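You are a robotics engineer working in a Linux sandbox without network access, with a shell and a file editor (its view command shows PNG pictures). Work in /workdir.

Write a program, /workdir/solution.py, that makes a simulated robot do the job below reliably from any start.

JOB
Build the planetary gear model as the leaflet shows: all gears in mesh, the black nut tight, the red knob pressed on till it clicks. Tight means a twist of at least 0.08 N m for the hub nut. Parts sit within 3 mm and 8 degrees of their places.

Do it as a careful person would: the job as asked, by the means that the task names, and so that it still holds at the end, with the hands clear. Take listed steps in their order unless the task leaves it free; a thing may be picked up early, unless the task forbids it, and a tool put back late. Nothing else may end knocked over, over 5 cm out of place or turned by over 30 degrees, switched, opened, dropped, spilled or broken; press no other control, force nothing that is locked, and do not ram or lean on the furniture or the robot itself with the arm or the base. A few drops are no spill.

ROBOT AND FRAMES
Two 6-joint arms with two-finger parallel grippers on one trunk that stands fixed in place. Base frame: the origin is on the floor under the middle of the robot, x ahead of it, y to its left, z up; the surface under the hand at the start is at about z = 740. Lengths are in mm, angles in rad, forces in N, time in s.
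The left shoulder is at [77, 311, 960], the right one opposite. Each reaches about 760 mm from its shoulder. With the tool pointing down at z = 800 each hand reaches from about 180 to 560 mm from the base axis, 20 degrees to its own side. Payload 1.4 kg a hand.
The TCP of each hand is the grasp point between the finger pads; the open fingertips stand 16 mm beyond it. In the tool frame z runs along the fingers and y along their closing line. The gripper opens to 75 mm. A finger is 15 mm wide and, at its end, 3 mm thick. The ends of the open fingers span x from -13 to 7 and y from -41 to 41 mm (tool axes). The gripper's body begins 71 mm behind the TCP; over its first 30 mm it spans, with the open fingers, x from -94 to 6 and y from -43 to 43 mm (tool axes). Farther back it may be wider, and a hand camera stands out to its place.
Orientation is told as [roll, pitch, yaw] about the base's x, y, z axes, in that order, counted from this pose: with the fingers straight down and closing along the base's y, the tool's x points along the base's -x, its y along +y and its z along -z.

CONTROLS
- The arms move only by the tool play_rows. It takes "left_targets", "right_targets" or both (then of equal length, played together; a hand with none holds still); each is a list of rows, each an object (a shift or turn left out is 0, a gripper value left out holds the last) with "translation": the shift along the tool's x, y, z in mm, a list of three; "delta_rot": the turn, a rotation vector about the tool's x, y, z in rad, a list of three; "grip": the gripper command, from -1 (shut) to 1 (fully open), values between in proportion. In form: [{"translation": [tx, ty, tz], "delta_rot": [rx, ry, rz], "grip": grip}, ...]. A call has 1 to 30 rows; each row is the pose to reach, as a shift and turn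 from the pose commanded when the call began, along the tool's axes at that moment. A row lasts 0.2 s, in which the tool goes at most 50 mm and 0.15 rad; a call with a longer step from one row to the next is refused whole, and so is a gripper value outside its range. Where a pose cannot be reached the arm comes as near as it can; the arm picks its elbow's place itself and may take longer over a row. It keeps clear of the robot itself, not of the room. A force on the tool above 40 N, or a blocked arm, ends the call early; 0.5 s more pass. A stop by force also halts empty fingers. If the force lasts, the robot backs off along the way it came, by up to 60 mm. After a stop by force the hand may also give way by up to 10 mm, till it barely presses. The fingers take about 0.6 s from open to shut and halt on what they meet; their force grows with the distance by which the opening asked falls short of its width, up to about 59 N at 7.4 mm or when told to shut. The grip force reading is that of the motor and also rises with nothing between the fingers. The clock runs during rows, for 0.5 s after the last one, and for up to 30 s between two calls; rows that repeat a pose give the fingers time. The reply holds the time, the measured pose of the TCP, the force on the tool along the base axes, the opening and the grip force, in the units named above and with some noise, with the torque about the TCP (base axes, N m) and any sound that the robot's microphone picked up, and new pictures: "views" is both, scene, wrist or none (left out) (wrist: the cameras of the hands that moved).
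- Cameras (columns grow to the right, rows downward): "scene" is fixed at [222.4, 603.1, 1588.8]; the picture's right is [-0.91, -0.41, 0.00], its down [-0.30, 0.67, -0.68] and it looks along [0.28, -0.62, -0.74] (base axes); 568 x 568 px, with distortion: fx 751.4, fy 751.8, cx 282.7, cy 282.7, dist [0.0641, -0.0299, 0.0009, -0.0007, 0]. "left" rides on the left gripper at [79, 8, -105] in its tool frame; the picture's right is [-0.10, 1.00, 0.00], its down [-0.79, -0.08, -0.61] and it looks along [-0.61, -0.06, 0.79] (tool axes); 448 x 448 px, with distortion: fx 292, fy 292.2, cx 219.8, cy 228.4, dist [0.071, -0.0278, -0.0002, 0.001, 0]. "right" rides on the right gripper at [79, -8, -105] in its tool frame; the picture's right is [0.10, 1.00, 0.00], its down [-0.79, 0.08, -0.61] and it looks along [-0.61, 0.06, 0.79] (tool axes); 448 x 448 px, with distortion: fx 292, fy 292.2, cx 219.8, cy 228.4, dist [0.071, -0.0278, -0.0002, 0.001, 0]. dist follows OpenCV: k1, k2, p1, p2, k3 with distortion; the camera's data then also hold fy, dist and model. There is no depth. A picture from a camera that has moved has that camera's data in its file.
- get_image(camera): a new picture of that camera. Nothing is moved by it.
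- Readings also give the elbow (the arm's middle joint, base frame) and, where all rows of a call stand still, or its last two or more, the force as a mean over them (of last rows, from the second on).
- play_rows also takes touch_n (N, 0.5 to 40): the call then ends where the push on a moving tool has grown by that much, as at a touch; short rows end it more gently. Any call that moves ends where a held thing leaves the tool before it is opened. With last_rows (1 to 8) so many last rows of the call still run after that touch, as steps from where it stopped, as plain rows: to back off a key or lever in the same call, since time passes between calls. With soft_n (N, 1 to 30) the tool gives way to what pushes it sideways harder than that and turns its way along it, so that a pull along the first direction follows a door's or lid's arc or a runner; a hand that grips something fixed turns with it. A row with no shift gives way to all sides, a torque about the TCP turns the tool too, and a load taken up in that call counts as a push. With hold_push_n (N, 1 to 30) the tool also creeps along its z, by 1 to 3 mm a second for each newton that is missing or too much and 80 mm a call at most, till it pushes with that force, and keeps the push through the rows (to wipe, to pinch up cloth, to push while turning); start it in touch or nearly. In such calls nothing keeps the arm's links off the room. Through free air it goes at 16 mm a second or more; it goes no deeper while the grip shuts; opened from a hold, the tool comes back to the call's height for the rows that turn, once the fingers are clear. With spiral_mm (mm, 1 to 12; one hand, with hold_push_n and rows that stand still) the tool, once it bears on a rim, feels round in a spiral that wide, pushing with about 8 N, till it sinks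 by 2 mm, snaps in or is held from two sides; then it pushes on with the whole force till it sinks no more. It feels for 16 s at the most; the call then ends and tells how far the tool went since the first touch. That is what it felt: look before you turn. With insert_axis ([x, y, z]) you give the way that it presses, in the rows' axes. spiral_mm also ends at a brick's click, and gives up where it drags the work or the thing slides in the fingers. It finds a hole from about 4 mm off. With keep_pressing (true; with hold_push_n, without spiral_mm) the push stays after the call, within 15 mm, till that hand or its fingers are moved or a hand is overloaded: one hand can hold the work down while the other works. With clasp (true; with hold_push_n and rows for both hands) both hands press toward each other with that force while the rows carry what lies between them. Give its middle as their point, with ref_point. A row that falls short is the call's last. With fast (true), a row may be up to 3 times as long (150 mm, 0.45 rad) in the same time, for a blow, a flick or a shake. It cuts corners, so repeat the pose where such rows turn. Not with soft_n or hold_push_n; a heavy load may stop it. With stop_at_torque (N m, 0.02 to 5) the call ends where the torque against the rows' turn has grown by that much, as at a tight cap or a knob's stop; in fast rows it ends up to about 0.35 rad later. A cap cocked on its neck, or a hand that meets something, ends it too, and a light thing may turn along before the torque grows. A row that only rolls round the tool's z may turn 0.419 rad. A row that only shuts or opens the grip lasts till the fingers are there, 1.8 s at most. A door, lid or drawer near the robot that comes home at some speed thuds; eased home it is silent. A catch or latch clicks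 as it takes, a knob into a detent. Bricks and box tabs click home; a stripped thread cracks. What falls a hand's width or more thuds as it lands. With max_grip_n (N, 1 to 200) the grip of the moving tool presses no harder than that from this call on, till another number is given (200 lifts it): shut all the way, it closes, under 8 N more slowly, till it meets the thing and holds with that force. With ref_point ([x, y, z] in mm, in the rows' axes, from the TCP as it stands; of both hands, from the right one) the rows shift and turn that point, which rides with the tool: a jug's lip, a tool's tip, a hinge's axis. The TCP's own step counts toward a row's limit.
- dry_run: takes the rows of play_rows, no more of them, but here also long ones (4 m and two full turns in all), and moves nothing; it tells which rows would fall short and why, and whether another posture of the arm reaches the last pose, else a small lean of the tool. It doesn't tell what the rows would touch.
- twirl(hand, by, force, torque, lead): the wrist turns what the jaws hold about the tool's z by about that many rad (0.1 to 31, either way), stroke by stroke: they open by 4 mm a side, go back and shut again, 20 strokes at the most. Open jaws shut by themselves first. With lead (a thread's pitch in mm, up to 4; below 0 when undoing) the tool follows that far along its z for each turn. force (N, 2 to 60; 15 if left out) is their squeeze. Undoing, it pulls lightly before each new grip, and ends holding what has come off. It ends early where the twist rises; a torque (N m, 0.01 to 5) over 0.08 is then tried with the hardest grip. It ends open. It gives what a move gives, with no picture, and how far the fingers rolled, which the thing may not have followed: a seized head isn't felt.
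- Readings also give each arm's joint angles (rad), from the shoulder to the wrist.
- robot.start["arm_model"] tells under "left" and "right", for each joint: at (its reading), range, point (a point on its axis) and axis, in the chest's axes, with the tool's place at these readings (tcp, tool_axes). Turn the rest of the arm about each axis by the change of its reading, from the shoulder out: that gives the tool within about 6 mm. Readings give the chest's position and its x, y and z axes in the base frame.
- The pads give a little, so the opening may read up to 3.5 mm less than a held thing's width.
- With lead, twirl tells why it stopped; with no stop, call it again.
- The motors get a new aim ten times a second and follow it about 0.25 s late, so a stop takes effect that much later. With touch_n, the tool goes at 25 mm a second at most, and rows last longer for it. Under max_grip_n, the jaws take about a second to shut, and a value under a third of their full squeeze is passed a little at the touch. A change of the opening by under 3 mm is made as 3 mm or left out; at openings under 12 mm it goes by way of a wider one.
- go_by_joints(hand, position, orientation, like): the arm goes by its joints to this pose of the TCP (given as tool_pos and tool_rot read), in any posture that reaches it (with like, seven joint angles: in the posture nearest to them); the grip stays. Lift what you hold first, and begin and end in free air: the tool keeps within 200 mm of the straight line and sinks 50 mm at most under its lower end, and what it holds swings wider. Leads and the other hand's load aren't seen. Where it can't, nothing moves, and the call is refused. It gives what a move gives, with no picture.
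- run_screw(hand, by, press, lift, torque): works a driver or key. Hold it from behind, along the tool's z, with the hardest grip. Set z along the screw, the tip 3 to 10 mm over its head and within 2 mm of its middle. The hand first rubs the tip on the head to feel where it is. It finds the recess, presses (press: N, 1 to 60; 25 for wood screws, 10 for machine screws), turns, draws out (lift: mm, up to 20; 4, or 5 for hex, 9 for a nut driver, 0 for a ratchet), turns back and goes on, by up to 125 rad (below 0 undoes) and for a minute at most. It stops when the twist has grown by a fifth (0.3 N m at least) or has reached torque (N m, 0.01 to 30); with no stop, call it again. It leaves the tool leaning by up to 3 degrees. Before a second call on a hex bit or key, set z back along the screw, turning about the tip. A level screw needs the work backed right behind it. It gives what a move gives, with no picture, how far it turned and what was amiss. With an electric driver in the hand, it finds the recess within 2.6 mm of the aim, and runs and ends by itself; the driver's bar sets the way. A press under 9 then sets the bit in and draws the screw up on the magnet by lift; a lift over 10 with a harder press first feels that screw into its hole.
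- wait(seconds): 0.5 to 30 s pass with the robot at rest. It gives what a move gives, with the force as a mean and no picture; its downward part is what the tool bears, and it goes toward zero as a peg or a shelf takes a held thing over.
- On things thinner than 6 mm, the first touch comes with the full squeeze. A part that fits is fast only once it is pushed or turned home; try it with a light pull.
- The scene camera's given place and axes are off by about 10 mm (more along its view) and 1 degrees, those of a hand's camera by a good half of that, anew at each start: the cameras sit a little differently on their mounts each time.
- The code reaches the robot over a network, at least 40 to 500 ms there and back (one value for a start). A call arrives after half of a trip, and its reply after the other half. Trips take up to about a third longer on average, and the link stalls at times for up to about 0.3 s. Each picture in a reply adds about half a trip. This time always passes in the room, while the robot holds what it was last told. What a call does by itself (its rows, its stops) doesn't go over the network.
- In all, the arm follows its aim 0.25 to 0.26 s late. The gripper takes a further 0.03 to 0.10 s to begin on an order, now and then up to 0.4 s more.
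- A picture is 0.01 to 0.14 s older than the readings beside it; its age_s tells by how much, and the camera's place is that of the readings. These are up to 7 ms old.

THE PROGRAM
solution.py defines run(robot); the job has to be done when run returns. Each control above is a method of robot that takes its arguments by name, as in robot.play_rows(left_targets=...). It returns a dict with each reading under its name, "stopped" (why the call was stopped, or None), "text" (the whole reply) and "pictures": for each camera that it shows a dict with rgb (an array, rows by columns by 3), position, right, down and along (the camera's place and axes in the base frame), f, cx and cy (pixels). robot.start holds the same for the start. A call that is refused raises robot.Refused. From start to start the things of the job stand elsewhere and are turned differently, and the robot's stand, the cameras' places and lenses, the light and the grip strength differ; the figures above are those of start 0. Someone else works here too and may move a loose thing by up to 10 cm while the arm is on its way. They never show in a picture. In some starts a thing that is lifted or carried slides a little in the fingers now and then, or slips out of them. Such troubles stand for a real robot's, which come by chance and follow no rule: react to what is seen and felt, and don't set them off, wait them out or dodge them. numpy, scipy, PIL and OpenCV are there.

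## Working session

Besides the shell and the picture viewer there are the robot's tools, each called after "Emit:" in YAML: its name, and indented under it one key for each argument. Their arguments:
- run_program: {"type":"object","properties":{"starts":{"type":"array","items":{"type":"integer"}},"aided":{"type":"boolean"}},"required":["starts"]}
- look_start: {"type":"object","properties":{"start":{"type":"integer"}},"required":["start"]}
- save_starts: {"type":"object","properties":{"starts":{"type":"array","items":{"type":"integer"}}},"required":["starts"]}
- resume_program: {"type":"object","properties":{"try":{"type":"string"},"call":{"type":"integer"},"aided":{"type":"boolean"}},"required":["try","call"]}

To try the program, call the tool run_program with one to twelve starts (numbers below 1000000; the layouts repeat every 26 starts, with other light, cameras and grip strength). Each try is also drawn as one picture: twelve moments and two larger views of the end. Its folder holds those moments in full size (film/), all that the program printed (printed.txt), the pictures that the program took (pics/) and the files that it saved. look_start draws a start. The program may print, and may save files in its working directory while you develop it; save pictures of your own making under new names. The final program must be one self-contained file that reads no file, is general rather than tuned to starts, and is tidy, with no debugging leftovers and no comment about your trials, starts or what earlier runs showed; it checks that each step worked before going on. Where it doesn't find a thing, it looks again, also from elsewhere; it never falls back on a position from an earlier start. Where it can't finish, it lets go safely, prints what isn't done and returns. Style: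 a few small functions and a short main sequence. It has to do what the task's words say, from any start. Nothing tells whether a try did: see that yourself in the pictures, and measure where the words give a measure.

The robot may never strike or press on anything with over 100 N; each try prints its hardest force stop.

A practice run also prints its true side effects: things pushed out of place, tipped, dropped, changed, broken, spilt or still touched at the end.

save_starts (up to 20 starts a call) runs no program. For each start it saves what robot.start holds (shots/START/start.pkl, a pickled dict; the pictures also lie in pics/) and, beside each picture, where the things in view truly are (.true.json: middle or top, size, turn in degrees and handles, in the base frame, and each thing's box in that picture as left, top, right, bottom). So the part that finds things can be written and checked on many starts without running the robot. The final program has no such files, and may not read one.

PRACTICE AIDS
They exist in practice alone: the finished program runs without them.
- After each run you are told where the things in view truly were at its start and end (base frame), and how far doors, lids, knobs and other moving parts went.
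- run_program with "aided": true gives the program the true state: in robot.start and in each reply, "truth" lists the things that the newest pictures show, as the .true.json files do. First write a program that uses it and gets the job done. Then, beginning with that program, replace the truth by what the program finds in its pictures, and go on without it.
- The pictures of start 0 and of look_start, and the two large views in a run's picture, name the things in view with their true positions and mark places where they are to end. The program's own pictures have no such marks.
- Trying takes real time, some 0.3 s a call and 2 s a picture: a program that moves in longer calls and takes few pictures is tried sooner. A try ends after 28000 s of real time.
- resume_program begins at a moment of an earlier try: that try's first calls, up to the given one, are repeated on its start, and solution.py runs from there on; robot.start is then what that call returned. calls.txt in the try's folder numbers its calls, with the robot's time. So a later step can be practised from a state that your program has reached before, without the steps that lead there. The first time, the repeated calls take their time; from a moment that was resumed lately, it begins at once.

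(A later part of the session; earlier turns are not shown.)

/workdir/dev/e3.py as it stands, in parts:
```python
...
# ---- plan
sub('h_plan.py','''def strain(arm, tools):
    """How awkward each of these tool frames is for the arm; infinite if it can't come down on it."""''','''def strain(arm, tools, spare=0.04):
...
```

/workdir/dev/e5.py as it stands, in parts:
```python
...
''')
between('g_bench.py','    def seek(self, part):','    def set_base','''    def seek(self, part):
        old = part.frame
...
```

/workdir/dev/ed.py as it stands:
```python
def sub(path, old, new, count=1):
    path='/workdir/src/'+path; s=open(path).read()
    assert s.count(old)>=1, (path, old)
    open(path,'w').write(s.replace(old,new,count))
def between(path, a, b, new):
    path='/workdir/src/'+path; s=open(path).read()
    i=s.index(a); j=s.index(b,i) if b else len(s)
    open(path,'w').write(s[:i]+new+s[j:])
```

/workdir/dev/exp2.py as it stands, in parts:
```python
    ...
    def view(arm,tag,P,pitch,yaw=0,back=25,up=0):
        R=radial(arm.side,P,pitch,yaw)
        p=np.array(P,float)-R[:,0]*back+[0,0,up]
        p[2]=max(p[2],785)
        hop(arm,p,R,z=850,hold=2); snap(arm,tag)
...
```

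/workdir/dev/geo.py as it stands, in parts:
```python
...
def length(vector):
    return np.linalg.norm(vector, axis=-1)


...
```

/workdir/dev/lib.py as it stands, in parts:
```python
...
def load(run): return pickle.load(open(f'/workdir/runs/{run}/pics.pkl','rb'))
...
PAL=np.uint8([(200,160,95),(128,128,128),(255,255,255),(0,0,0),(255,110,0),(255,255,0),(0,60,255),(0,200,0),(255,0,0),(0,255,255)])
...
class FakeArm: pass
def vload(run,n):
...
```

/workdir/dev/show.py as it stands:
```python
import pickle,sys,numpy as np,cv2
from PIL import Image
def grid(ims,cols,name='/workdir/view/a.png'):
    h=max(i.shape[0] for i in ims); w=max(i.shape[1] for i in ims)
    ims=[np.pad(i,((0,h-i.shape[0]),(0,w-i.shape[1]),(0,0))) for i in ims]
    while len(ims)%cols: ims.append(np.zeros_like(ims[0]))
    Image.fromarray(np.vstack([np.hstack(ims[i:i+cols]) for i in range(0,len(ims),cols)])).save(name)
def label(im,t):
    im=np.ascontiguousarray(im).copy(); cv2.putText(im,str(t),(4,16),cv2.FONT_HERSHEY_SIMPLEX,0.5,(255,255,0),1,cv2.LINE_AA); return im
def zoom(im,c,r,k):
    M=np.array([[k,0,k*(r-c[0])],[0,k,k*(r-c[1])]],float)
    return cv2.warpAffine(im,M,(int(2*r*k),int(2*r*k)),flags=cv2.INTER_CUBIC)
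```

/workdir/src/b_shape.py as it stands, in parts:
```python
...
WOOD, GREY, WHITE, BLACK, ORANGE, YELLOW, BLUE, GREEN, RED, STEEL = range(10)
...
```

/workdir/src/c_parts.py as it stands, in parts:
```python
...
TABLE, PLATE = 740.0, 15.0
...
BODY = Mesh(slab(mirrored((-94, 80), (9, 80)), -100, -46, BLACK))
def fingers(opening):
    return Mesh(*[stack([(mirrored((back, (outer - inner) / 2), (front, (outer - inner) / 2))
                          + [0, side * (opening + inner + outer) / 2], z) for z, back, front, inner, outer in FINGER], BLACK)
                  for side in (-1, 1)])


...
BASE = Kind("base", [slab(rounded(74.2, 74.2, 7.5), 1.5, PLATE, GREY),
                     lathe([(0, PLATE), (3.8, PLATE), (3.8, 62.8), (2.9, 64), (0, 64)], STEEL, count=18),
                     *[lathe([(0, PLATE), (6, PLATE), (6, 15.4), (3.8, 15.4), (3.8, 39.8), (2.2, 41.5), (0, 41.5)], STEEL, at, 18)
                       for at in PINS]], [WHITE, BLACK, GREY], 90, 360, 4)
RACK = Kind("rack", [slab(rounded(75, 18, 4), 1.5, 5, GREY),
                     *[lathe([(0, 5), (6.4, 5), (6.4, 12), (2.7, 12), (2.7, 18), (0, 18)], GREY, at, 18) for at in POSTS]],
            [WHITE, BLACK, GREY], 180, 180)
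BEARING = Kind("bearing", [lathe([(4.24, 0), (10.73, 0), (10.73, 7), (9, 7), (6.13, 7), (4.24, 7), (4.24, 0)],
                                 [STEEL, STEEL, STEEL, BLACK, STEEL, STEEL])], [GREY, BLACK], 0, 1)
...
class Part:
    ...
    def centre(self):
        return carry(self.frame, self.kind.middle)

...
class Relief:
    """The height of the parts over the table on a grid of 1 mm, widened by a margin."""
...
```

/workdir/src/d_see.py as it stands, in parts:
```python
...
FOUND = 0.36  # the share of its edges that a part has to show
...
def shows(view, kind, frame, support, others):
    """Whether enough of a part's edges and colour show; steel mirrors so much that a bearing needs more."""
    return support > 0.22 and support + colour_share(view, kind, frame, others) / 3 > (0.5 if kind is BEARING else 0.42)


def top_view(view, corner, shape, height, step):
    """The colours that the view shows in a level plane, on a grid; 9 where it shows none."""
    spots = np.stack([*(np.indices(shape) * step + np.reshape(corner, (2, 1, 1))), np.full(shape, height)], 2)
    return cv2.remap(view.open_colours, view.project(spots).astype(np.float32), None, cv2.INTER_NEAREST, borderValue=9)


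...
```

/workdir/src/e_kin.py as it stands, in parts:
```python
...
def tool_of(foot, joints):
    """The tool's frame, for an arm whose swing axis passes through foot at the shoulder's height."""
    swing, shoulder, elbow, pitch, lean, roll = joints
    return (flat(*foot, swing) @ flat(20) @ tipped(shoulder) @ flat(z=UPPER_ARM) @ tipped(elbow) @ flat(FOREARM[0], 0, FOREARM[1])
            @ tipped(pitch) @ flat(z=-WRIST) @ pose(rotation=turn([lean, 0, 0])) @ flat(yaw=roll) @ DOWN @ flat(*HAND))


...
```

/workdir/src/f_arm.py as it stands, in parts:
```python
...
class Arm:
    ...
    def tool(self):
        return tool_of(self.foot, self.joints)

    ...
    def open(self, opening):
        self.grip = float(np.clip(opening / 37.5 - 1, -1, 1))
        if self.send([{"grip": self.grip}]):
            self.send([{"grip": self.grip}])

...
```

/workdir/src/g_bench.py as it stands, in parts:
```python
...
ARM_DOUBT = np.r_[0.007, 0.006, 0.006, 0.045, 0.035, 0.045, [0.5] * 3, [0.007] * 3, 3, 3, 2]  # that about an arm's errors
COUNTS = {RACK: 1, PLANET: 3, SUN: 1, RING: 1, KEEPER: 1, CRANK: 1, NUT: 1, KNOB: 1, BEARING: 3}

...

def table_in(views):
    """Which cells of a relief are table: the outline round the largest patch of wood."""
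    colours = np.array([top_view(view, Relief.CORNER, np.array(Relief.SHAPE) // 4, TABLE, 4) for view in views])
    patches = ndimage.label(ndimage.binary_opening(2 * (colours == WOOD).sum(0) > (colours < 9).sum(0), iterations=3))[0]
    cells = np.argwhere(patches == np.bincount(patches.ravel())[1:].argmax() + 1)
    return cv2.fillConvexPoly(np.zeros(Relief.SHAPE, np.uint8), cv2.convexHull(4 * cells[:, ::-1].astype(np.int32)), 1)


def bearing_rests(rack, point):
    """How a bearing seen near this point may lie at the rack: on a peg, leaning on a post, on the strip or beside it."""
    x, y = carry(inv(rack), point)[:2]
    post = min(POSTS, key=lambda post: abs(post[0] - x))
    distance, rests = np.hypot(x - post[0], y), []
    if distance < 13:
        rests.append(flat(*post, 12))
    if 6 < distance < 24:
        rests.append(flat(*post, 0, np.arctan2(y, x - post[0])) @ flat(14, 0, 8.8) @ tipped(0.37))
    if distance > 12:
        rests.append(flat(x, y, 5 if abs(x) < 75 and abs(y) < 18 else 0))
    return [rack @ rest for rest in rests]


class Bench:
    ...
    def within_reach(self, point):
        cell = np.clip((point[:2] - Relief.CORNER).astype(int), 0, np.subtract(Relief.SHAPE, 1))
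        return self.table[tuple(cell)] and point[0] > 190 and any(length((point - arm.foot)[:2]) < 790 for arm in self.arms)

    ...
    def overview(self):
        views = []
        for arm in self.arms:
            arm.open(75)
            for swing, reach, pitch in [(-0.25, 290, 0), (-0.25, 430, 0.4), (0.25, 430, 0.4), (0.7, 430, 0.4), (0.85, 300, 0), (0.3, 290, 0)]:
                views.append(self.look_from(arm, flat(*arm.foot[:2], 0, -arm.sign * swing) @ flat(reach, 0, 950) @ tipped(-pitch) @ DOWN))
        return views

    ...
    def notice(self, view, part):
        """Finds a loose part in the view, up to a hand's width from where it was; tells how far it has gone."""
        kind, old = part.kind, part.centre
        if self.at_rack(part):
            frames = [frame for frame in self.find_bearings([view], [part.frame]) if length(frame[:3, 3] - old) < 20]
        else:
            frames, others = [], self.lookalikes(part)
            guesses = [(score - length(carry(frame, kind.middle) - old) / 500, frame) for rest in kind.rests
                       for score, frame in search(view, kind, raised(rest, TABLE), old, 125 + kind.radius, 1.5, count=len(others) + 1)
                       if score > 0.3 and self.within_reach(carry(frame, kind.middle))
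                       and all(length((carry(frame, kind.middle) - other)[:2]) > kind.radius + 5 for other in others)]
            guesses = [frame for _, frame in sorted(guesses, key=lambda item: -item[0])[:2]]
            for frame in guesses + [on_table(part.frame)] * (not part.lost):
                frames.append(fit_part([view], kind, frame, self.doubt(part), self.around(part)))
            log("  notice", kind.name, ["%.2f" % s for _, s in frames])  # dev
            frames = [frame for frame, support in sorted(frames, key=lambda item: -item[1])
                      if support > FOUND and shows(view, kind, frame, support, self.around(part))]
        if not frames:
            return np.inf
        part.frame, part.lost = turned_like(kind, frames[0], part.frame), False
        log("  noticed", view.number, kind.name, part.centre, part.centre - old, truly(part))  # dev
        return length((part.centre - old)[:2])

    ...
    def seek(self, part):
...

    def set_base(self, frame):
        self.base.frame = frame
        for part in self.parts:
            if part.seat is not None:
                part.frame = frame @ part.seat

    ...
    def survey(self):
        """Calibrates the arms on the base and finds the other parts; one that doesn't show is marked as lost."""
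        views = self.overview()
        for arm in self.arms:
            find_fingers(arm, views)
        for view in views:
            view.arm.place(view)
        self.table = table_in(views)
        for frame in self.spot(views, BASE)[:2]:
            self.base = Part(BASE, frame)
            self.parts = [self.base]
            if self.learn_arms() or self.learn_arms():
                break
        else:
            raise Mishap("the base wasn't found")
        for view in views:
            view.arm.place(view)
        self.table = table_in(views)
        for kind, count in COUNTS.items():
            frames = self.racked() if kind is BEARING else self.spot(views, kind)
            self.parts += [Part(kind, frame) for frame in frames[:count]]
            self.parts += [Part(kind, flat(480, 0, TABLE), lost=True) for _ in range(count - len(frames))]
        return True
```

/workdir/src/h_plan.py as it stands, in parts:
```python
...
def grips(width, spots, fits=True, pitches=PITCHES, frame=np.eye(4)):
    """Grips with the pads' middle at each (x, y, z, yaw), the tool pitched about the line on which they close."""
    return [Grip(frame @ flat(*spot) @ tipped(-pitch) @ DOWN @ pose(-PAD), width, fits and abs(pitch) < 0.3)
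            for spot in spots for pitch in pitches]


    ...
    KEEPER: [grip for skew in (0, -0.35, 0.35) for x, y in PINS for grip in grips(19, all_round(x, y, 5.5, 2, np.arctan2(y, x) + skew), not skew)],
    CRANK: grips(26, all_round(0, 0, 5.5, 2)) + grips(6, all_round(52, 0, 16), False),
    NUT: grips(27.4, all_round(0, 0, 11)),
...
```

```bash
cd /workdir; cat src/j_build.py src/x_dev.py src/y_main.py; cat dev/build.sh
```

```text
# ---------------------------------------------------------------- building in

# A step of the leaflet: the part; what it goes on, and its seat in that thing's frame; the heights over the seat at which
# it meets that thing and is guided by it; the hardest push (N); and the circling (mm) and twist (rad) that help it in.
Step = namedtuple("Step", "kind host seat entry guided push sweep twist")
STEPS = [*[Step(BEARING, BASE, flat(*pin, PLATE + 0.4), 26, 23, 32, 4, 0.05) for pin in PINS],
         *[Step(PLANET, BASE, flat(*pin, PLATE + 1.3), 18, 15, 30, 4, 0.1) for pin in PINS],
         Step(SUN, BASE, flat(z=PLATE + 0.5, yaw=np.pi / 12), 48, 45, 12, 4, 0.25),
         Step(RING, BASE, flat(z=PLATE + 0.5), 15, 13, 5, 1, 0.11),
         Step(KEEPER, BASE, flat(z=PLATE + 16.7), 13, 10, 20, 4, 0.03),
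         Step(CRANK, SUN, flat(z=27.1), 11, 8.5, 20, 3, 0.15),
         Step(NUT, BASE, flat(z=PLATE + 44), 5, 3, 6, 4, 0),
         Step(KNOB, CRANK, flat(52, 0, 10), 10, 5.5, 32, 3.5, 0)]
NUT_HOME = PLATE + 37  # the height of the tight nut; its step's seat is where the thread begins


def stir(arm, goal, radius, twist, push):
    """Pushes the load toward its goal while circling and turning it to and fro, then eases off."""
    axis, phases = pose((goal @ arm.hold)[:3, 3]), np.linspace(0, 4 * np.pi, 26)
    swell, height = np.sin(phases / 4), max(gap(goal, arm.tool)[2], 0)
    frames = [axis @ flat(radius * size * np.cos(phase), radius * size * np.sin(phase), max(height - 2 * phase, 0), twist * np.sin(phase / 2))
              @ inv(axis) @ goal for phase, size in zip(phases, swell)]
    arm.follow(frames, push * np.minimum(2 * swell, 1))


class Fitting:
    """One step of the leaflet, and how far it has got."""

    def __init__(self, bench, step):
        self.bench, self.step, self.seat, self.arm, self.part, self.pressed = bench, step, step.seat, None, None, False
        self.leeway = 1.5  # mm that the part may stand proud; more once pressing again hasn't helped

    @property
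    def host(self):
        return self.bench.all(self.step.host)[0]

    @property
    def clicked(self):
        return any(arm.clicks for arm in self.bench.arms)

    def sight(self, view, turns=1):
        """Finds the base in the view, and how the host is turned on it."""
        self.bench.sight_base(view)
        if self.host is not self.bench.base:
            self.bench.settle(view, self.host, turns=turns)

    def match_teeth(self, view):
        """Turns the ring's seat so that its teeth meet the gaps of all three planets: back by a third of the sun's turn."""
        sun = self.bench.all(SUN)[0]
        self.bench.settle(view, sun, turns=SUN.twins)
        self.seat = turned_like(RING, self.step.seat @ flat(yaw=-yaw_of(sun.seat) / 3), self.seat)

    def note_seat(self):
        self.part.seat = inv(self.bench.base.frame) @ self.host.frame @ self.seat

    def line_up(self):
        """From a fresh picture: the tool's frame that brings the load to its seat, and how far the load is off it."""
        view = self.arm.look()
        check_hold(self.arm, view)
        self.sight(view)
        if self.step.kind is RING and self.part.seat is None:
            self.match_teeth(view)
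        seat = self.host.frame @ self.seat
        return seat @ inv(self.arm.hold), gap(seat, self.arm.tool @ self.arm.hold)

    def put_on(self):
        """Lines the load up over its seat, and lowers it onto its host."""
        arm, base, entry, goal = self.arm, self.bench.base, self.step.entry, self.host.frame @ self.seat @ inv(self.arm.hold)
        for _ in range(5):
            self.bench.go(arm, raised(goal, entry + 32 + 80 * base.lost))
            goal, miss = self.line_up()
            if length(miss[:2]) < 12 and miss[2] < entry + 60 and not base.lost:
                arm.land(raised(goal, entry + 9), within=2.5)
                goal, miss = self.line_up()
                if length(miss[:2]) < 6 and not base.lost:
                    return arm.sink(raised(goal, entry), depth=min(entry, 12))
        raise Mishap("the base isn't where it was")

    def press_home(self):
        """Works the load down till it goes no farther: gently till it is guided, then harder each time.
        Tells how far it then stands over its seat."""
        step, height = self.step, np.inf
        for share in 0.1, 0.25, 0.45, 0.7, 1, 1, None:
            goal, miss = self.line_up()
            last, height, guided = height, miss[2], miss[2] < step.guided
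            log("   press", share, miss * [1, 1, 1, 57, 57, 57], truly(Part(step.kind, self.arm.tool @ self.arm.hold)))  # dev
            if length(miss[:2]) > 8:
                self.part.seat = None
                raise Mishap(f"the {step.kind.name} has slid aside")
            if not share or share > 0.5 and not guided or height < 3 and (self.clicked if step.kind is KNOB else last - height < 0.8):
                return height
            with suppress(Mishap):
                stir(self.arm, goal, min(step.sweep, 1.5 if guided else 4), step.twist, step.push * min(share, 1 if guided else 0.2))

    def centre_ring(self):
        """Moves the seated ring to the middle of its play, and tells whether it gets there: it can't if it is a tooth
        out at one of the planets."""
        for attempt in range(5):
            goal, miss = self.line_up()
            log("   centre", miss * [1, 1, 1, 57, 57, 57], truly(Part(RING, self.arm.tool @ self.arm.hold)))  # dev
            if length(miss[:2]) < 1.25 or attempt == 4:
                return length(miss[:2]) < 1.25
            self.arm.sink(flat(*-0.15 * attempt * miss[:2]) @ goal, 4)

    def work_in(self):
        """Presses the load home and tells whether it went in, or has begun to sit tight; else lifts it off."""
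        kind, self.pressed = self.step.kind, False
        self.note_seat()
        height = self.press_home()
        self.pressed = height < (self.step.guided - 1 if kind in (BEARING, KNOB) else 3) and (kind is not RING or self.centre_ring())
        if not self.pressed:
            self.arm.rise(self.step.entry + 15 - min(height, self.step.entry), pace=6)
            self.part.seat = None
        return self.pressed

    def insert(self):
        for _ in range(4):
            self.put_on()
            if self.work_in():
                return
        raise Mishap(f"the {self.step.kind.name} doesn't go on")

    def seats(self):
        """All frames in which the part is in its place; a host that can turn is first looked at anew."""
        if self.host is not self.bench.base:
            for view in self.bench.views_of(self.host.centre, 190, 1):
                self.sight(view, 18 if self.host.kind is CRANK else 6)
        return self.step.seat @ np.array([flat(yaw=yaw) for yaw in circle({PLANET: 12, SUN: 12, KEEPER: 3, CRANK: 6}.get(self.step.kind, 24))])

    def bring(self):
        """Takes a part of the step's kind and puts it in; or only brings it nearer to that. Tells whether it is in."""
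        bench = self.bench
        part = min((part for part in bench.all(self.step.kind) if part.seat is None),
                   key=lambda part: length(part.centre - bench.base.centre) + 1000 * part.lost)
        if part.lost:
            bench.seek(part)
        seats, host = self.seats(), self.host.frame
        move = take(bench, part, host @ seats)
        if not move or not move.final:
            return move and put_down(bench, move.arm, move.goal)
        self.arm, self.part, self.seat = move.arm, part, inv(host) @ move.goal
        for arm in bench.arms:
            arm.clicks = 0
        self.insert()
        if part.kind is NUT:
            turn_nut(bench, self.arm, [])
        let_go(self.arm)
        return True

    def views(self):
        """Pictures of the part on its seat: from where the hand is, then from other sides."""
        yield self.arm.look()
        yield from self.bench.views_of(self.part.centre, 170 + self.part.kind.radius, 2)

    def check(self):
        """Tells whether the part sits home. Presses it again if it stands proud; gives it up if it isn't there."""
        bench, part, lowest = self.bench, self.part, np.inf
        for view in self.views():
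            self.sight(view)
            self.note_seat()
            lowest = min(lowest, bench.settle(view, part, (0, 6, 12), part.kind.twins))
            part.home = self.pressed and lowest < self.leeway and (self.clicked or part.kind is not KNOB)
            if part.home:
                return True
        if lowest == np.inf:
            part.frame, part.seat, part.lost = on_table(part.frame), None, True
            raise Mishap(f"the {part.kind.name} isn't on its seat")
        part.frame, self.leeway = raised(bench.base.frame @ part.seat, lowest + 1), min(self.leeway + 0.8, 3)
        self.arm, grip = best_move(bench, bench.arms, part, part.frame[None], 0, True)[:2]
        self.arm.open(grip.width + PLAY)
        bench.go(self.arm, raised(part.frame @ grip.frame, 20))
        grasp(self.arm, part, grip)
        if not self.work_in():
            self.insert()
        let_go(self.arm)
        return False

    def attempt(self):
        if self.bench.base.lost:
            self.bench.seek(self.bench.base)
        if self.part and self.part.seat is not None:
            return self.check()
        if not builders(self.bench) and self.step.kind is not KNOB:
            return shift_base(self.bench)
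        return self.bring() and self.check()


# ---------------------------------------------------------------- tightening the nut

def stroke(arm, frame, grip):
    """Tool frames along the longest clockwise turn that the arm can give a part in this frame."""
    tools = frame @ np.array([flat(yaw=yaw) for yaw in circle(56)]) @ grip
    rolls = joints_of(arm.foot, tools)[0][:, 5]
    order = (-rolls).argsort()
    runs = ndimage.label(((strain(arm, tools) < np.inf) & (np.abs(rolls) < 1.88))[order])[0]
    return tools[order][runs == np.bincount(runs, minlength=2)[1:].argmax() + 1]


def ahead_of(arm, tools):
    """The frames of a path from the one nearest to the tool on."""
    return tools[np.argmin([length(gap(arm.tool, tool)[3:]) for tool in tools]):]


def turn_nut(bench, arm, twists):
    """Turns the held nut on to the stroke's end, the more slowly the nearer it is to home. Tells whether the twist
    rose well over those felt before, which hold the wrist's own friction."""
    frame = bench.base.frame @ arm.load.seat
    tools, rows = ahead_of(arm, stroke(arm, frame, inv(arm.hold))), 2 if arm.load.seat[2, 3] < NUT_HOME + 2 else 6
    for first in range(0, len(tools), rows):
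        arm.follow(tools[first:first + rows], 2)
        twists.append(arm.reply[arm.side + "_torque"][2])
        if twists[-1] > np.percentile(twists, 40) + 0.24:
            log("   tight", np.round(twists[-12:], 2).tolist(), np.median(twists))  # dev
            return True
    log("   turned", np.round(twists[-6:], 2).tolist(), truly(arm.load))  # dev
    return False


def tighten(bench, twists):
    """Turns the nut down the shaft, stroke by stroke. Tells whether it is tight on the crank."""
    nut, grip = bench.all(NUT)[0], GRIPS[NUT][0]
    arm = max(bench.arms, key=lambda arm: len(stroke(arm, nut.frame, grip.frame)) - 6 * arm.parked)
    arm.open(grip.width + PLAY)
    bench.go(arm, raised(stroke(arm, nut.frame, grip.frame)[0], 25))
    tight = False
    for _ in range(20):
        view = arm.look()
        if bench.sight_base(view) > 12:
            raise Mishap("the base has moved")
        height = bench.settle(view, nut, (0, -1))
        if height == np.inf:
            raise Mishap("the nut doesn't show on the shaft")
        nut.seat = raised(nut.seat, height)
        if tight:
            break
        nut.frame = stroke(arm, bench.base.frame @ nut.seat, grip.frame)[0] @ inv(grip.frame)
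        grasp(arm, nut, grip, 10)
        tight = turn_nut(bench, arm, twists)
        arm.load = None
        arm.open(grip.width + PLAY)
        arm.follow(raised(ahead_of(arm, stroke(arm, nut.frame, grip.frame)[::-1]), 5))
    arm.rise(40)
    return tight and nut.seat[2, 3] < NUT_HOME + 2.5


import pickle, time, os, traceback  # dev
LOG = None if os.environ.get('DEVLIB') else open('log.txt', 'w')  # dev
PICS, TRUTH, T0 = [], {'calls': 0}, time.time()  # dev
np.set_printoptions(precision=1, suppress=True, linewidth=220, legacy='1.25')  # dev
def log(*things): print('%4d c%-4d' % (TRUTH.get('time', 0), TRUTH['calls']), *things, flush=True, file=LOG)  # dev
def remark(reply):  # dev
    TRUTH['time'] = reply['time']  # dev
    lines = [l for l in reply['text'].split('\n') if l and not l.startswith(('time', 'left_', 'right_', 'chest', 'left joints', 'right joints', 'stops so far'))]  # dev
    if lines: log('   robot:', lines)  # dev
def keep(view):  # dev
    arm = view.arm; n = len(PICS); PICS.append(n)  # dev
    data = {k: getattr(view, k) for k in 'rgb focal centre dist pose tool joints opening'.split()}  # dev
    data.update(side=arm.side, wood=arm.wood, foot=arm.foot, offsets=arm.offsets.copy(), mount=arm.mount, time=TRUTH.get('time'), truth=TRUTH.get('truth'), load=arm.load and (arm.load.kind.name, arm.hold))  # dev
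    data['parts'] = [(p.kind.name, p.frame) for p in TRUTH['bench'].parts] if 'bench' in TRUTH else []  # dev
    data['seats'] = [p.seat for p in TRUTH['bench'].parts]  # dev
    pickle.dump(data, open('v%03d.pkl' % n, 'wb')); view.number = n  # dev
class Spy:  # dev
    def __init__(self, robot): self.robot = robot; self.start = robot.start; self.Refused = robot.Refused; TRUTH['truth'] = robot.start.get('truth')  # dev
    def __getattr__(self, name):  # dev
        thing = getattr(self.robot, name)  # dev
        def call(**kw):  # dev
            TRUTH['calls'] += 1; reply = thing(**kw)  # dev
            if name == 'get_image': TRUTH['truth'] = reply.get('truth')  # dev
            return reply  # dev
        return call  # dev
def truly(part):  # dev
    near = [t for t in TRUTH.get('truth') or [] if t['name'].replace('gear base', 'base').replace('ball bearing', 'ball').replace('crank knob', 'knob').count(part.kind.name.replace('bearing', 'ball'))]  # dev
    if not near: return ''  # dev
    t = min(near, key=lambda t: length(part.centre - t['centre']))  # dev
    return 'TRUE-me %s foot %s tilt %s yaw %s' % (t['centre'] - part.centre, t['foot_top_z'], t['tilt'], t['yaw'])  # dev
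def checkpoint(bench, tag=''):  # dev
    P = bench.parts; ix = lambda p: p and P.index(p)  # dev
    pickle.dump(dict(parts=[(p.kind.name, p.frame, p.seat, p.lost) for p in P], table=bench.table, calls=TRUTH['calls'], arms=[dict({k: v for k, v in vars(a).items() if k not in ('robot', 'reply', 'partner')}, load=ix(a.load)) for a in bench.arms]), open('c%04d.pkl' % TRUTH['calls'], 'wb'))  # dev
    log('checkpoint', tag)  # dev
def restore(robot, path):  # dev
    d = pickle.load(open(path, 'rb')); b = Bench.__new__(Bench); TRUTH.update(bench=b, calls=d['calls'])  # dev
    K = {k.name: k for k in globals().values() if isinstance(k, Kind)}  # dev
    b.robot, b.table, b.sightings, b.parts, b.arms = robot, d['table'], [], [], []  # dev
    for k, f, s, l in d['parts']: p = Part(K[k], f); p.seat, p.lost = s, l; b.parts.append(p)  # dev
    for v in d['arms']: a = Arm.__new__(Arm); vars(a).update(v, robot=robot, load=v['load'] is not None and b.parts[v['load']] or None); b.arms.append(a)  # dev
    b.arms[1].partner, b.arms[0].partner = b.arms; b.base = b.all(BASE)[0]; return b  # dev
# ---------------------------------------------------------------- the job

def persist(bench, name, action, attempts=12):
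    """Repeats an action till it tells of success, putting things straight after each mishap."""
    trouble = "no attempt worked"
    for _ in range(attempts):
        checkpoint(bench, name)  # dev
        try:
            if action():
                return
        except Exception as mishap:
            trouble = mishap
            log("MISHAP", repr(mishap), '' if isinstance(mishap, Mishap) else traceback.format_exc())  # dev
            for _ in range(3):
                with suppress(Exception):
                    recover(bench)
                    break
                log("RECOVERY FAILED")  # dev
    raise Mishap(trouble)


def run(robot):
    robot = Spy(robot)  # dev
    bench = Bench(robot)
    jobs = [(f"the {step.kind.name} put on", Fitting(bench, step).attempt) for step in STEPS]
    jobs.insert(-1, ("the nut tightened", partial(tighten, bench, [])))
    jobs.insert(0, ("the parts found", bench.survey))
    try:
        while jobs:
            persist(bench, *jobs[0])
            jobs.pop(0)
        print("The model is built.")
    except Mishap as trouble:
        print(f"Stopped: {trouble}. Not done:", ", ".join(name for name, _ in jobs))
    for arm in bench.arms:
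        with suppress(Exception):
            bench.park(arm)
    checkpoint(bench, 'end')  # dev
#!/bin/bash
# usage: build.sh [extra last file]  (dev build keeps '# dev' lines)
cd /workdir/src; cat [a-y]_*.py $1 > ../solution.py; python -m py_compile ../solution.py && wc -l ../solution.py
```

```bash
cd /workdir; grep -h "shut" runs/02[5-7]_start*/log.txt | awk '{print $NF, $(NF-1)}' | sort -n | python3 -c "
import sys,collections
d=collections.defaultdict(list)
for l in sys.stdin:
    try:
        w,o=map(float,l.split()); d[w].append(o)
    except: pass
import numpy as np
for w,o in d.items():
    o=np.array(sorted(o)); print(w,len(o),np.percentile(o,[0,5,25,50,75,95,100]).round(1), o.round(1).tolist() if w==26 else '')
"; cat dev/ed.py; grep -n "MISHAP" runs/027_start*/log.txt | cut -c1-170
```

```text
6.0 11 [4.4 4.4 4.6 4.6 4.6 4.8 4.9] 
7.6 24 [7.  7.  7.1 7.2 7.2 7.3 7.4] 
13.4 57 [12.  12.1 12.2 12.5 12.6 12.8 13. ] 
18.0 1 [17.9 17.9 17.9 17.9 17.9 17.9 17.9] 
18.8 69 [ 0.  17.  17.4 17.5 17.6 17.9 18.2] 
19.0 41 [16.4 16.5 16.5 16.8 17.6 17.9 17.9] 
20.0 37 [18.1 18.2 18.3 18.6 18.7 18.8 19.1] 
21.0 137 [20.1 20.1 20.2 20.5 20.8 20.9 21.1] 
26.0 36 [21.4 21.6 21.7 21.8 21.8 25.5 25.5] [21.4, 21.4, 21.6, 21.6, 21.6, 21.6, 21.6, 21.6, 21.6, 21.7, 21.7, 21.7, 21.7, 21.7, 21.7, 21.7, 21.7, 21.7, 21.8, 21.8, 21.8, 21.8, 21.8, 21.8, 21.8, 21.8, 21.8, 21.8, 22.0, 22.0, 22.0, 25.1, 25.4, 25.5, 25.5, 25.5]
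27.4 289 [25.5 25.7 26.1 26.4 26.7 26.8 27. ] 
39.7 133 [38.5 38.7 38.9 38.9 39.  39.1 39.2] 
def sub(path, old, new, count=1):
    path='/workdir/src/'+path; s=open(path).read()
    assert s.count(old)>=1, (path, old)
    open(path,'w').write(s.replace(old,new,count))
def between(path, a, b, new):
    path='/workdir/src/'+path; s=open(path).read()
    i=s.index(a); j=s.index(b,i) if b else len(s)
    open(path,'w').write(s[:i]+new+s[j:])
runs/027_start44/log.txt:89: 321 c137  MISHAP Mishap("the bearing isn't where it was") 
runs/027_start44/log.txt:109: 380 c166  MISHAP Mishap("the bearing isn't where it was") 
runs/027_start44/log.txt:127: 438 c194  MISHAP Mishap("the bearing isn't where it was") 
runs/027_start44/log.txt:139: 540 c260  MISHAP Mishap('the bearing is nowhere to be seen') 
runs/027_start44/log.txt:151: 651 c328  MISHAP Mishap('the bearing is nowhere to be seen') 
runs/027_start44/log.txt:163: 762 c396  MISHAP Mishap('the bearing is nowhere to be seen') 
runs/027_start44/log.txt:175: 873 c464  MISHAP Mishap('the bearing is nowhere to be seen') 
runs/027_start44/log.txt:187: 984 c532  MISHAP Mishap('the bearing is nowhere to be seen') 
runs/027_start45/log.txt:115: 335 c156  MISHAP Mishap("the bearing isn't where it was") 
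runs/027_start45/log.txt:136: 392 c188  MISHAP Mishap("the bearing isn't where it was") 
runs/027_start45/log.txt:244: 563 c271  MISHAP Mishap("the bearing doesn't go on") 
runs/027_start46/log.txt:201: 529 c244  MISHAP Mishap("the fingers don't get round the planet") 
runs/027_start46/log.txt:299: 730 c342  MISHAP Mishap("the planet isn't where it was") 
runs/027_start47/log.txt:329: 757 c326  MISHAP Mishap("the planet doesn't go on") 
runs/027_start47/log.txt:433: 962 c415  MISHAP Mishap("the planet doesn't go on") 
runs/027_start47/log.txt:681:1543 c695  MISHAP Mishap('the fingers missed the crank') 
runs/027_start47/log.txt:719:1620 c735  MISHAP Mishap("the nut isn't where it was") 
runs/027_start47/log.txt:730:1698 c795  MISHAP Mishap('the nut is nowhere to be seen') 
runs/027_start47/log.txt:741:1776 c857  MISHAP Mishap('the nut is nowhere to be seen') 
runs/027_start47/log.txt:752:1857 c919  MISHAP Mishap('the nut is nowhere to be seen') 
runs/027_start47/log.txt:763:1934 c979  MISHAP Mishap('the nut is nowhere to be seen') 
runs/027_start47/log.txt:774:2014 c1042 MISHAP Mishap('the nut is nowhere to be seen') 
runs/027_start47/log.txt:784:2087 c1099 MISHAP Mishap('the nut is nowhere to be seen') 
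runs/027_start47/log.txt:795:2166 c1162 MISHAP Mishap('the nut is nowhere to be seen') 
runs/027_start47/log.txt:806:2247 c1226 MISHAP Mishap('the nut is nowhere to be seen') 
runs/027_start47/log.txt:817:2326 c1288 MISHAP Mishap('the nut is nowhere to be seen') 
runs/027_start47/log.txt:827:2404 c1348 MISHAP Mishap('the nut is nowhere to be seen') 
runs/027_start47/log.txt:838:2481 c1409 MISHAP Mishap('the nut is nowhere to be seen') 
runs/027_start49/log.txt:341: 814 c397  MISHAP Mishap('stopped in row 7 (left hand): the held thing left the tool; the commanded pose is now the measured one') 
runs/027_start51/log.txt:162: 456 c196  MISHAP Mishap("the bearing isn't where it was") 
runs/027_start51/log.txt:170: 468 c205  MISHAP Mishap("the bearing isn't where it was") 
runs/027_start51/log.txt:183: 484 c217  MISHAP Mishap("the bearing isn't where it was") 
runs/027_start51/log.txt:204: 583 c282  MISHAP Mishap("the bearing isn't where it was") 
runs/027_start51/log.txt:225: 678 c347  MISHAP Mishap("the bearing isn't where it was") 
runs/027_start51/log.txt:238: 694 c359  MISHAP Mishap("the bearing isn't where it was") 
runs/027_start51/log.txt:251: 804 c429  MISHAP Mishap('the bearing is nowhere to be seen') 
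runs/027_start51/log.txt:272: 905 c495  MISHAP Mishap("the bearing isn't where it was") 
runs/027_start51/log.txt:280: 918 c504  MISHAP Mishap("the bearing isn't where it was") 
runs/027_start51/log.txt:295: 943 c524  MISHAP Mishap("the bearing isn't where it was") 
runs/027_start51/log.txt:303: 955 c533  MISHAP Mishap("the bearing isn't where it was") 
```

```bash
cd /workdir; sed -n 180,215p runs/027_start46/log.txt | cut -c1-200; echo ......; sed -n 285,315p runs/027_start46/log.txt | cut -c1-200; cat dev/lib.py
```

```text
 473 c217    notice planet ['0.55', '0.54']
 473 c217    noticed 65 planet [ 621.1 -153.6  746.7] [-0.2  0.1 -1.3] TRUE-me [2.9 0.6 1.3] foot [740.0, 755.0] tilt 0 yaw 97.0
 473 c217  plan planet right [ 370. -460.  740.] cost 2.42 tilt 0.45 rolls [-0.1, 0.2]
 476 c220    notice planet ['0.55', '0.55']
 476 c220    noticed 66 planet [ 620.3 -153.6  746.1] [-0.8  0.  -0.5] TRUE-me [3.7 0.6 1.9] foot [740.0, 755.0] tilt 0 yaw 97.0
 480 c221     land [ 0.2 -0.7 -2.1] [-0.1 -0.2  0. ] [  0.3   1.5 -12.2  13.6   2.8  -1.8] [ 1.9  2.7 -4.2  2.1  1.4  2.1]
 483 c222     sink [-0.7 -0.2 -2.6] [-0.1  0.1 -0. ]
 485 c223     shut 38.9 39.7
 495 c228    hold 67 [-0.4  0.4 -0.1  0.1 -0.2 -0.2] 0.40
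 498 c229     put [-0.5  0.6  1.1  0.  -0.   0. ]
 503 c232  checkpoint the planet put on
 503 c232  plan planet right [270. -20. 740.] cost 4.55 tilt 0.82 rolls [-0.1, 1.0]
 512 c237    notice planet ['0.55', '0.54']
 512 c237    noticed 68 planet [680.6 -49.9 746.2] [-7.1 -3.  -1.8] TRUE-me [3.4 0.9 1.8] foot [740.0, 755.0] tilt 0 yaw -112.0
 512 c237  plan planet right [270. -20. 740.] cost 4.38 tilt 0.82 rolls [-0.2, 1.0]
 515 c240    notice planet ['0.51', '0.51', '0.51']
 515 c240    noticed 69 planet [679.9 -49.3 747. ] [-0.7  0.6  0.9] TRUE-me [4.1 0.3 1. ] foot [740.0, 755.0] tilt 0 yaw -112.0
 519 c241     land [-1.3 -0.3 -4.1] [-0.1  0.3 -0.2] [-1.  -4.6 -4.2  3.2  3.   2.4] [ 2.3  4.6 -2.5  0.8  0.2  1.2]
 523 c242     sink [-0.9  0.7 -3.4] [-0.1 -0.1  0. ]
 526 c243     sink [-2.6  0.8 -3.8] [-0.3 -0.1  0.2]
 529 c244     sink [-4.3 -0.6 -9.1] [-0.4  0.8 -0. ]
 529 c244  MISHAP Mishap("the fingers don't get round the planet") 
 533 c247  checkpoint the planet put on
 533 c247  plan planet right [270. -20. 740.] cost 3.35 tilt 0.83 rolls [-0.2, 1.0]
 536 c250    notice planet ['0.54', '0.54']
 536 c250    noticed 70 planet [680.4 -49.7 746.4] [ 0.5 -0.4 -0.7] TRUE-me [3.6 0.7 1.6] foot [740.0, 755.0] tilt 0 yaw -112.0
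 536 c250  plan planet right [270. -20. 740.] cost 3.37 tilt 0.82 rolls [-0.2, 1.0]
 539 c253    notice planet ['0.47', '0.48']
 539 c253    noticed 71 planet [680.1 -50.  746.7] [-0.3 -0.4  0.3] TRUE-me [3.9 1.  1.3] foot [740.0, 755.0] tilt 0 yaw -112.0
 543 c254     land [-0.3 -0.3 -2. ] [-0.3  0.  -0.1] [-1.1 -4.1  0.6  1.5  5.5 -0.4] [ 2.7  6.2 -2.7  0.2 -2.   1.4]
 546 c255     sink [-1.8  0.6 -4.7] [-0.1 -0.  -0. ]
 549 c256     sink [-0.6  0.3 -3.6] [ 0.1 -0.1  0.1]
 552 c257     sink [-2.9  0.6 -5.2] [-0.3  0.3  0.3]
 554 c258     shut 38.9 39.7
 564 c263    hold 72 [ 0.9  0.2 -0.5  0.   0.1  0.4] 0.39
 568 c264     put [ 0.5 -3.7 -0.9 -0.  -0.  -0. ]
......
 708 c331  drag planet left cost 2.40 tilt 1.05
 712 c332     drag from 0 [-0.2 -0.7 -0.2  0.   0.  -0. ]
 718 c334     drag to [-2.2  2.7 -7.2  0.   0.   0. ]
 720 c336    notice keeper ['0.36']
 720 c336    noticed 93 keeper [607.  108.3 744.3] [-2.  -1.2 -0.2] TRUE-me [-8.  -6.3 -0.3] foot [740.0, 749.0] tilt 0 yaw 120.0
 720 c336    notice planet ['0.53', '0.30', '0.05']
 720 c336    noticed 93 planet [665.8 189.6 743.8] [-68.7  16.5  -6.1] TRUE-me [ 5.2 -5.6  4.2] foot [740.0, 755.0] tilt 0 yaw -105.0
 720 c336  checkpoint the planet put on
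 720 c336  plan planet left [270. -20. 740.] cost 3.92 tilt 0.72 rolls [-0.1, -1.0]
 727 c339    notice planet ['0.52', '0.30']
 727 c339    noticed 94 planet [652.8 182.9 751.2] [-12.9  -6.7   7.4] TRUE-me [18.2  1.1 -3.2] foot [740.0, 755.0] tilt 0 yaw -105.0
 727 c339  plan planet left [270. -20. 740.] cost 2.69 tilt 0.72 rolls [-0.1, -1.0]
 730 c342    notice sun ['0.27', '0.20']
 730 c342    notice planet ['0.29', '0.29']
 730 c342  MISHAP Mishap("the planet isn't where it was") 
 737 c345  checkpoint the planet put on
 740 c348    notice planet ['0.50']
 740 c348    noticed 96 planet [650.3 182.4 752.6] [-2.6 -0.5  1.4] TRUE-me [20.7  1.6 -4.6] foot [740.0, 755.0] tilt 0 yaw -105.0
 740 c348  plan planet left [270. -20. 740.] cost 2.61 tilt 0.60 rolls [-0.1, -0.4]
 743 c351    notice keeper ['0.62', '0.19']
 743 c351    noticed 97 keeper [590.1 105.3 747.7] [-16.8  -3.    3.4] TRUE-me [ 8.9 -3.3 -3.7] foot [740.0, 749.0] tilt 0 yaw 120.0
 743 c351    notice planet ['0.53', '0.52']
 743 c351    noticed 97 planet [649.5 182.  752.4] [-0.8 -0.4 -0.1] TRUE-me [21.5  2.  -4.4] foot [740.0, 755.0] tilt 0 yaw -105.0
 743 c351  plan planet left [270. -20. 740.] cost 2.62 tilt 0.60 rolls [-0.1, -0.4]
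 747 c354    notice sun ['0.30', '0.16']
 747 c354    notice planet ['0.52', '0.51']
 747 c354    noticed 98 planet [649.5 183.8 751.8] [-0.   1.8 -0.6] TRUE-me [21.5  0.2 -3.8] foot [740.0, 755.0] tilt 0 yaw -105.0
 753 c355     land [ 1.4 -0.7  0.8] [-0.2 -0.2  0.1] [ 0.  -4.8 11.2 -2.   1.7 -2.7] [ 1.4  2.4 -7.1  0.5 -0.7  1.2]
 756 c356     sink [ 1.7 -0.  -1. ] [-0.  -0.5  0.3]
 757 c357     shut 38.5 39.7
 768 c362    hold 99 [-4.   0.3  2.4 -0.1 -1.3 -0. ] 0.38
import os,sys,glob,pickle,time
os.environ['DEVLIB']='1'; os.environ['OMP_NUM_THREADS']='1'; os.environ['OPENBLAS_NUM_THREADS']='1'
exec(compile(''.join(open(f).read() for f in sorted(glob.glob('/workdir/src/[a-x]_*.py'))),'src','exec'))
from show import *
cv2.setNumThreads(1)
np.set_printoptions(precision=2,suppress=True,linewidth=200)
def load(run): return pickle.load(open(f'/workdir/runs/{run}/pics.pkl','rb'))
def overlay(view,items,others=(),size=400,r=None,bright=1.0):
    at=np.concatenate([Edges(view,m,f,others,spacing=1.2).at for m,f in items])
    if not len(at): at=np.array([[0,0],[447,447.]])
    c=(at.max(0)+at.min(0))/2; r=r or (at.max(0)-at.min(0)).max()/2+6; k=size/2/r
    im=cv2.warpAffine((255*(view.rgb/255.)**bright).astype(np.uint8),np.array([[k,0,k*(r-c[0])],[0,k,k*(r-c[1])]]),(size,size),flags=cv2.INTER_CUBIC)
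    for u,v in (at-c+r)*k: cv2.circle(im,(int(u*16),int(v*16)),11,(0,255,255),-1,cv2.LINE_AA,4)
    return im
PAL=np.uint8([(200,160,95),(128,128,128),(255,255,255),(0,0,0),(255,110,0),(255,255,0),(0,60,255),(0,200,0),(255,0,0),(0,255,255)])
from kin import rmat
def toolread(o,side): return pose(o[side+'_tool_pos'],rmat(o[side+'_tool_rot']))
def refine(fn,P,free,groups,its=(2,1.5,1,1,0.7,0.7),ps=1.0,smooth=None):
    """groups: dict(views,frame,sig); fn(P,view)->Mesh"""
    P=dict(P); P0=dict(P); n=len(free); N=n+6*len(groups); F0=[g['frame'] for g in groups]
    for width in its:
        data=[]; cache={}
        for i,g in enumerate(groups):
            for v in g['views']:
                key=round(getattr(v,'opening',0),1)
                if key not in cache: cache[key]=fn(P,v),[fn(dict(P,**{k:P[k]+1e-3}),v) for k in free]
                mesh,dm=cache[key]; f=g['frame']
                e=Edges(v,mesh,f,spacing=1.5)
                if not len(e.at): continue
                off,st=e.seen(np.ceil(3*width)); Jm=np.zeros((len(off),N)); Jm[:,n+6*i:n+6*i+6]=e.slopes(f)
                for j,m in enumerate(dm):
                    x=m.ends[e.index]; Jm[:,j]=((v.project(carry(f,x[:,0]*(1-e.share)+x[:,1]*e.share))-e.at)*e.across).sum(1)/1e-3
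                data.append((Jm,off,st))
        Jm,off,st=[np.concatenate(x) for x in zip(*data)]
        prior=np.diag(1/np.r_[np.full(n,ps),np.concatenate([g['sig'] for g in groups])]**2); step=np.zeros(N)
        back=np.r_[[P0[k]-P[k] for k in free],np.concatenate([gap(g['frame'],g.get('prior',f)) for g,f in zip(groups,F0)])]
        for _ in range(8):
            pull=st*np.exp(-0.5*((off-(Jm@step)[:,None])/width)**2); w=pull.sum(1)/(pull.sum(1)+.3); t=(pull*off).sum(1)/(pull.sum(1)+1e-9)
            step=np.linalg.solve(Jm.T*w@Jm/width**2+prior,Jm.T*w@t/width**2+prior@back)
        for j,k in enumerate(free): P[k]+=step[j]
        for i,g in enumerate(groups): g['frame']=nudged(g['frame'],step[n+6*i:n+6*i+6])
    print(' '.join('%s=%.2f'%(k,P[k]) for k in free),'w %.2f rms %.2f'%(w.mean(),np.sqrt((w*(t-Jm@step)**2).sum()/w.sum())))
    return P
def rays_of(v,px):
    K=np.array([[v.focal[0],0,v.centre[0]],[0,v.focal[1],v.centre[1]],[0,0,1]])
    return np.c_[cv2.undistortPoints(np.array(px,float).reshape(-1,1,2),K,np.array(v.dist,float)).reshape(-1,2),np.ones(len(px))]
class FakeArm: pass
def vload(run,n):
    d=pickle.load(open(f'/workdir/runs/{run}/v%03d.pkl'%n,'rb'))
    v=View(dict(rgb=d['rgb'],f=d['focal'][0],fy=d['focal'][1],cx=d['centre'][0],cy=d['centre'][1],dist=d['dist'],position=d['pose'][:3,3],right=d['pose'][:3,0],down=d['pose'][:3,1],along=d['pose'][:3,2]),d['wood'] if 'wood' in d else wood_in(pickle.load(open(f'/workdir/runs/{run}/v%03d.pkl'%(1 if d['side']=='right' else 7),'rb'))['rgb'][:150]))
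    v.d=d; v.tool=d['tool']; v.opening=d['opening']; v.number=n; v.joints=d['joints']
    v.blockers=[(fingers(v.opening),v.tool),(BODY,v.tool)]
    K={k.name:k for k in globals().values() if isinstance(k,Kind)}
    v.parts=[Part(K[k],f) for k,f in d['parts'] if k in K]; v.load=d['load'] and Part(K[d['load'][0]],v.tool@d['load'][1])
    return v
```

```bash
cd /workdir/dev; cat > e1.py <<'EOF'
from ed import *
sub('g_bench.py', '''COUNTS = {RACK''', '''REACH = 790  # mm from an arm's foot within which its fingertips get at a thing
COUNTS = {RACK''')
between('g_bench.py', 'def table_in(views):', 'def bearing_rests', '''def table_in(views):
    """Which cells of a relief are table: the outline round the largest patch of wood within reach."""
    colours = np.array([top_view(view, Relief.CORNER, np.array(Relief.SHAPE) // 4, TABLE, 4) for view in views])
    spots = Relief.CORNER + 4 * np.moveaxis(np.indices(colours.shape[1:]), 0, 2)
    near = np.any([length(spots - view.arm.foot[:2]) < REACH for view in views], 0)
    patches = ndimage.label(ndimage.binary_opening(near & (2 * (colours == WOOD).sum(0) > (colours < 9).sum(0)), iterations=3))[0]
    cells = np.argwhere(patches == np.bincount(patches.ravel())[1:].argmax() + 1)
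    return cv2.fillConvexPoly(np.zeros(Relief.SHAPE, np.uint8), cv2.convexHull(4 * cells[:, ::-1].astype(np.int32)), 1)


''')
sub('g_bench.py', '''[:2]) < 790 for arm''', '''[:2]) < REACH for arm''')
sub('g_bench.py', '''            for swing, reach, pitch in [(-0.25, 290, 0), (-0.25, 430, 0.4), (0.25, 430, 0.4), (0.7, 430, 0.4), (0.85, 300, 0), (0.3, 290, 0)]:
''', '''            for swing, (reach, pitch) in product((0.8, 0.25, -0.3), ((270, -0.2), (360, 0.1), (450, 0.4))):
''')
sub('g_bench.py', '''                      if support > FOUND and shows(''', '''                      if (support > FOUND or kind is BEARING) and shows(''')
sub('g_bench.py', '''    def set_base(self, frame):''', '''    def require(self, part):
        """Makes sure that this part's place is known; looks for other lost ones too, lest anything be set down on them."""
        if part.lost:
            self.seek(part)
        for other in self.parts:
            if other.lost:
                with suppress(Mishap):
                    self.seek(other)

    def set_base(self, frame):''')
sub('g_bench.py', '''range(count - len(frames))]
        return True''', '''range(count - len(frames))]
        for part in sorted(self.parts, key=lambda part: part.centre[1]):
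            if part.kind not in (BASE, RACK, BEARING):
                with suppress(Mishap):
                    self.seek(part)
        return True''')
sub('g_bench.py', '''        """Calibrates the arms on the base and finds the other parts; one that doesn't show is marked as lost."""''',
 '''        """Calibrates the arms on the base, finds the other parts, and makes sure of each from close by."""''')
sub('j_build.py', '''        if part.lost:
            bench.seek(part)
        seats, host''', '''        bench.require(part)
        seats, host''')
sub('h_plan.py', 'CRANK: grips(26,', 'CRANK: grips(25,')
EOF
python e1.py; cat t21.py; cat t17.py; ls /workdir/shots /workdir/shots/21 /workdir/shots/21/pics
```

```text
from t17 import *
ims=[]
for run in sorted(glob.glob('../runs/02[67]*')):
    run=run[8:]; d=pickle.load(open(sorted(glob.glob(f'../runs/{run}/c0*.pkl'))[1],'rb'))
    views=[vload(run,n) for n in range(12)]
    for v in views:
        a=[a for a in d['arms'] if a['side']==v.d['side']][0]; v.tool=tool_of(a['foot'],v.joints+a['offsets']); v.pose=v.tool@a['mount']; v.blockers=[(fingers(v.opening),v.tool),(BODY,v.tool)]
    col=np.array([top_view(v,Relief.CORNER,np.array(Relief.SHAPE)//4,TABLE,4) for v in views])
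    cnt=np.array([(col==k).sum(0) for k in range(9)]); im=PAL[np.where(cnt.max(0)>0,cnt.argmax(0),9)].copy()
    cs=cv2.findContours(np.ascontiguousarray(d['table'][::4,::4]),cv2.RETR_EXTERNAL,cv2.CHAIN_APPROX_NONE)[0]; cv2.drawContours(im,cs,-1,(255,0,255),1)
    ims.append(label(im[::-1,::-1],run[4:]))
grid(ims,4)
from lib import *
import re,lib
lib.log=lambda *a:None
def fake(v):
    b=Bench.__new__(Bench); b.parts=v.parts
    for p,s in zip(b.parts,v.d['seats']): p.seat=s; p.home=s is not None
    b.base=b.all(BASE)[0]; a=FakeArm(); a.load=v.d['load'] and min(b.all(v.load.kind),key=lambda p:(p.seat is not None)); a.hold=v.d['load'] and v.d['load'][1]; v.arm=a; b.arms=[a]
    return b
if __name__=='__main__':
  for f in sorted(glob.glob('../runs/026*/log.txt')):
    run=f.split('/')[2]; kind=None; last=None; out=[]
    for l in open(f):
        m=re.search(r'checkpoint the (\w+)',l)
        if m: kind=m[1]
        m=re.search(r'hold (\d+)',l)
        if m: last=int(m[1])
        if kind=='ring' and 'press 0.1' in l and len(out)<8:
            for n in last-2,last-1:
                v=vload(run,n); b=fake(v); b.sight_base(v); s=b.all(SUN)[0]; y0=yaw_of(s.seat); h=b.settle(v,s,turns=6)
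                T={t['name']:t for t in v.d['truth']}; ty=T['sun gear']['yaw']-T['gear base']['yaw']
                out.append('%.0f>%.0f%s'%(wrap(np.degrees(y0)-ty,30),wrap(np.degrees(yaw_of(s.seat))-ty,30),'!' if h==np.inf else ''))
    print(run,out)
/workdir/shots:
0
1
10
11
12
13
14
15
16
17
18
19
2
20
21
22
23
24
25
26
27
28
29
3
32
36
39
4
47
5
54
55
6
7
8
80
9

/workdir/shots/21:
pics
start.pkl

/workdir/shots/21/pics:
000_left.json
000_left.png
000_left.true.json
000_right.json
000_right.png
000_right.true.json
000_scene.json
000_scene.png
000_scene.true.json
```

```bash
cd /workdir/dev; cat > t22.py <<'EOF'
from t17 import *
ims=[]
for run in sorted(glob.glob('../runs/02[67]*')):
    run=run[8:]; d=pickle.load(open(sorted(glob.glob(f'../runs/{run}/c0*.pkl'))[1],'rb'))
    views=[vload(run,n) for n in range(12)]
    for v in views:
        a=[a for a in d['arms'] if a['side']==v.d['side']][0]; v.tool=tool_of(a['foot'],v.joints+a['offsets']); v.pose=v.tool@a['mount']; v.blockers=[(fingers(v.opening),v.tool),(BODY,v.tool)]
        v.arm=FakeArm(); v.arm.foot=a['foot']
    col=np.array([top_view(v,Relief.CORNER,np.array(Relief.SHAPE)//4,TABLE,4) for v in views])
    cnt=np.array([(col==k).sum(0) for k in range(9)]); im=PAL[np.where(cnt.max(0)>0,cnt.argmax(0),9)].copy()
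    cs=cv2.findContours(np.ascontiguousarray(table_in(views)[::4,::4]),cv2.RETR_EXTERNAL,cv2.CHAIN_APPROX_NONE)[0]; cv2.drawContours(im,cs,-1,(255,0,255),1)
    ims.append(label(im[::-1,::-1],run[4:]))
grid(ims,4)
EOF
python t22.py
```

```text
(no output)
```

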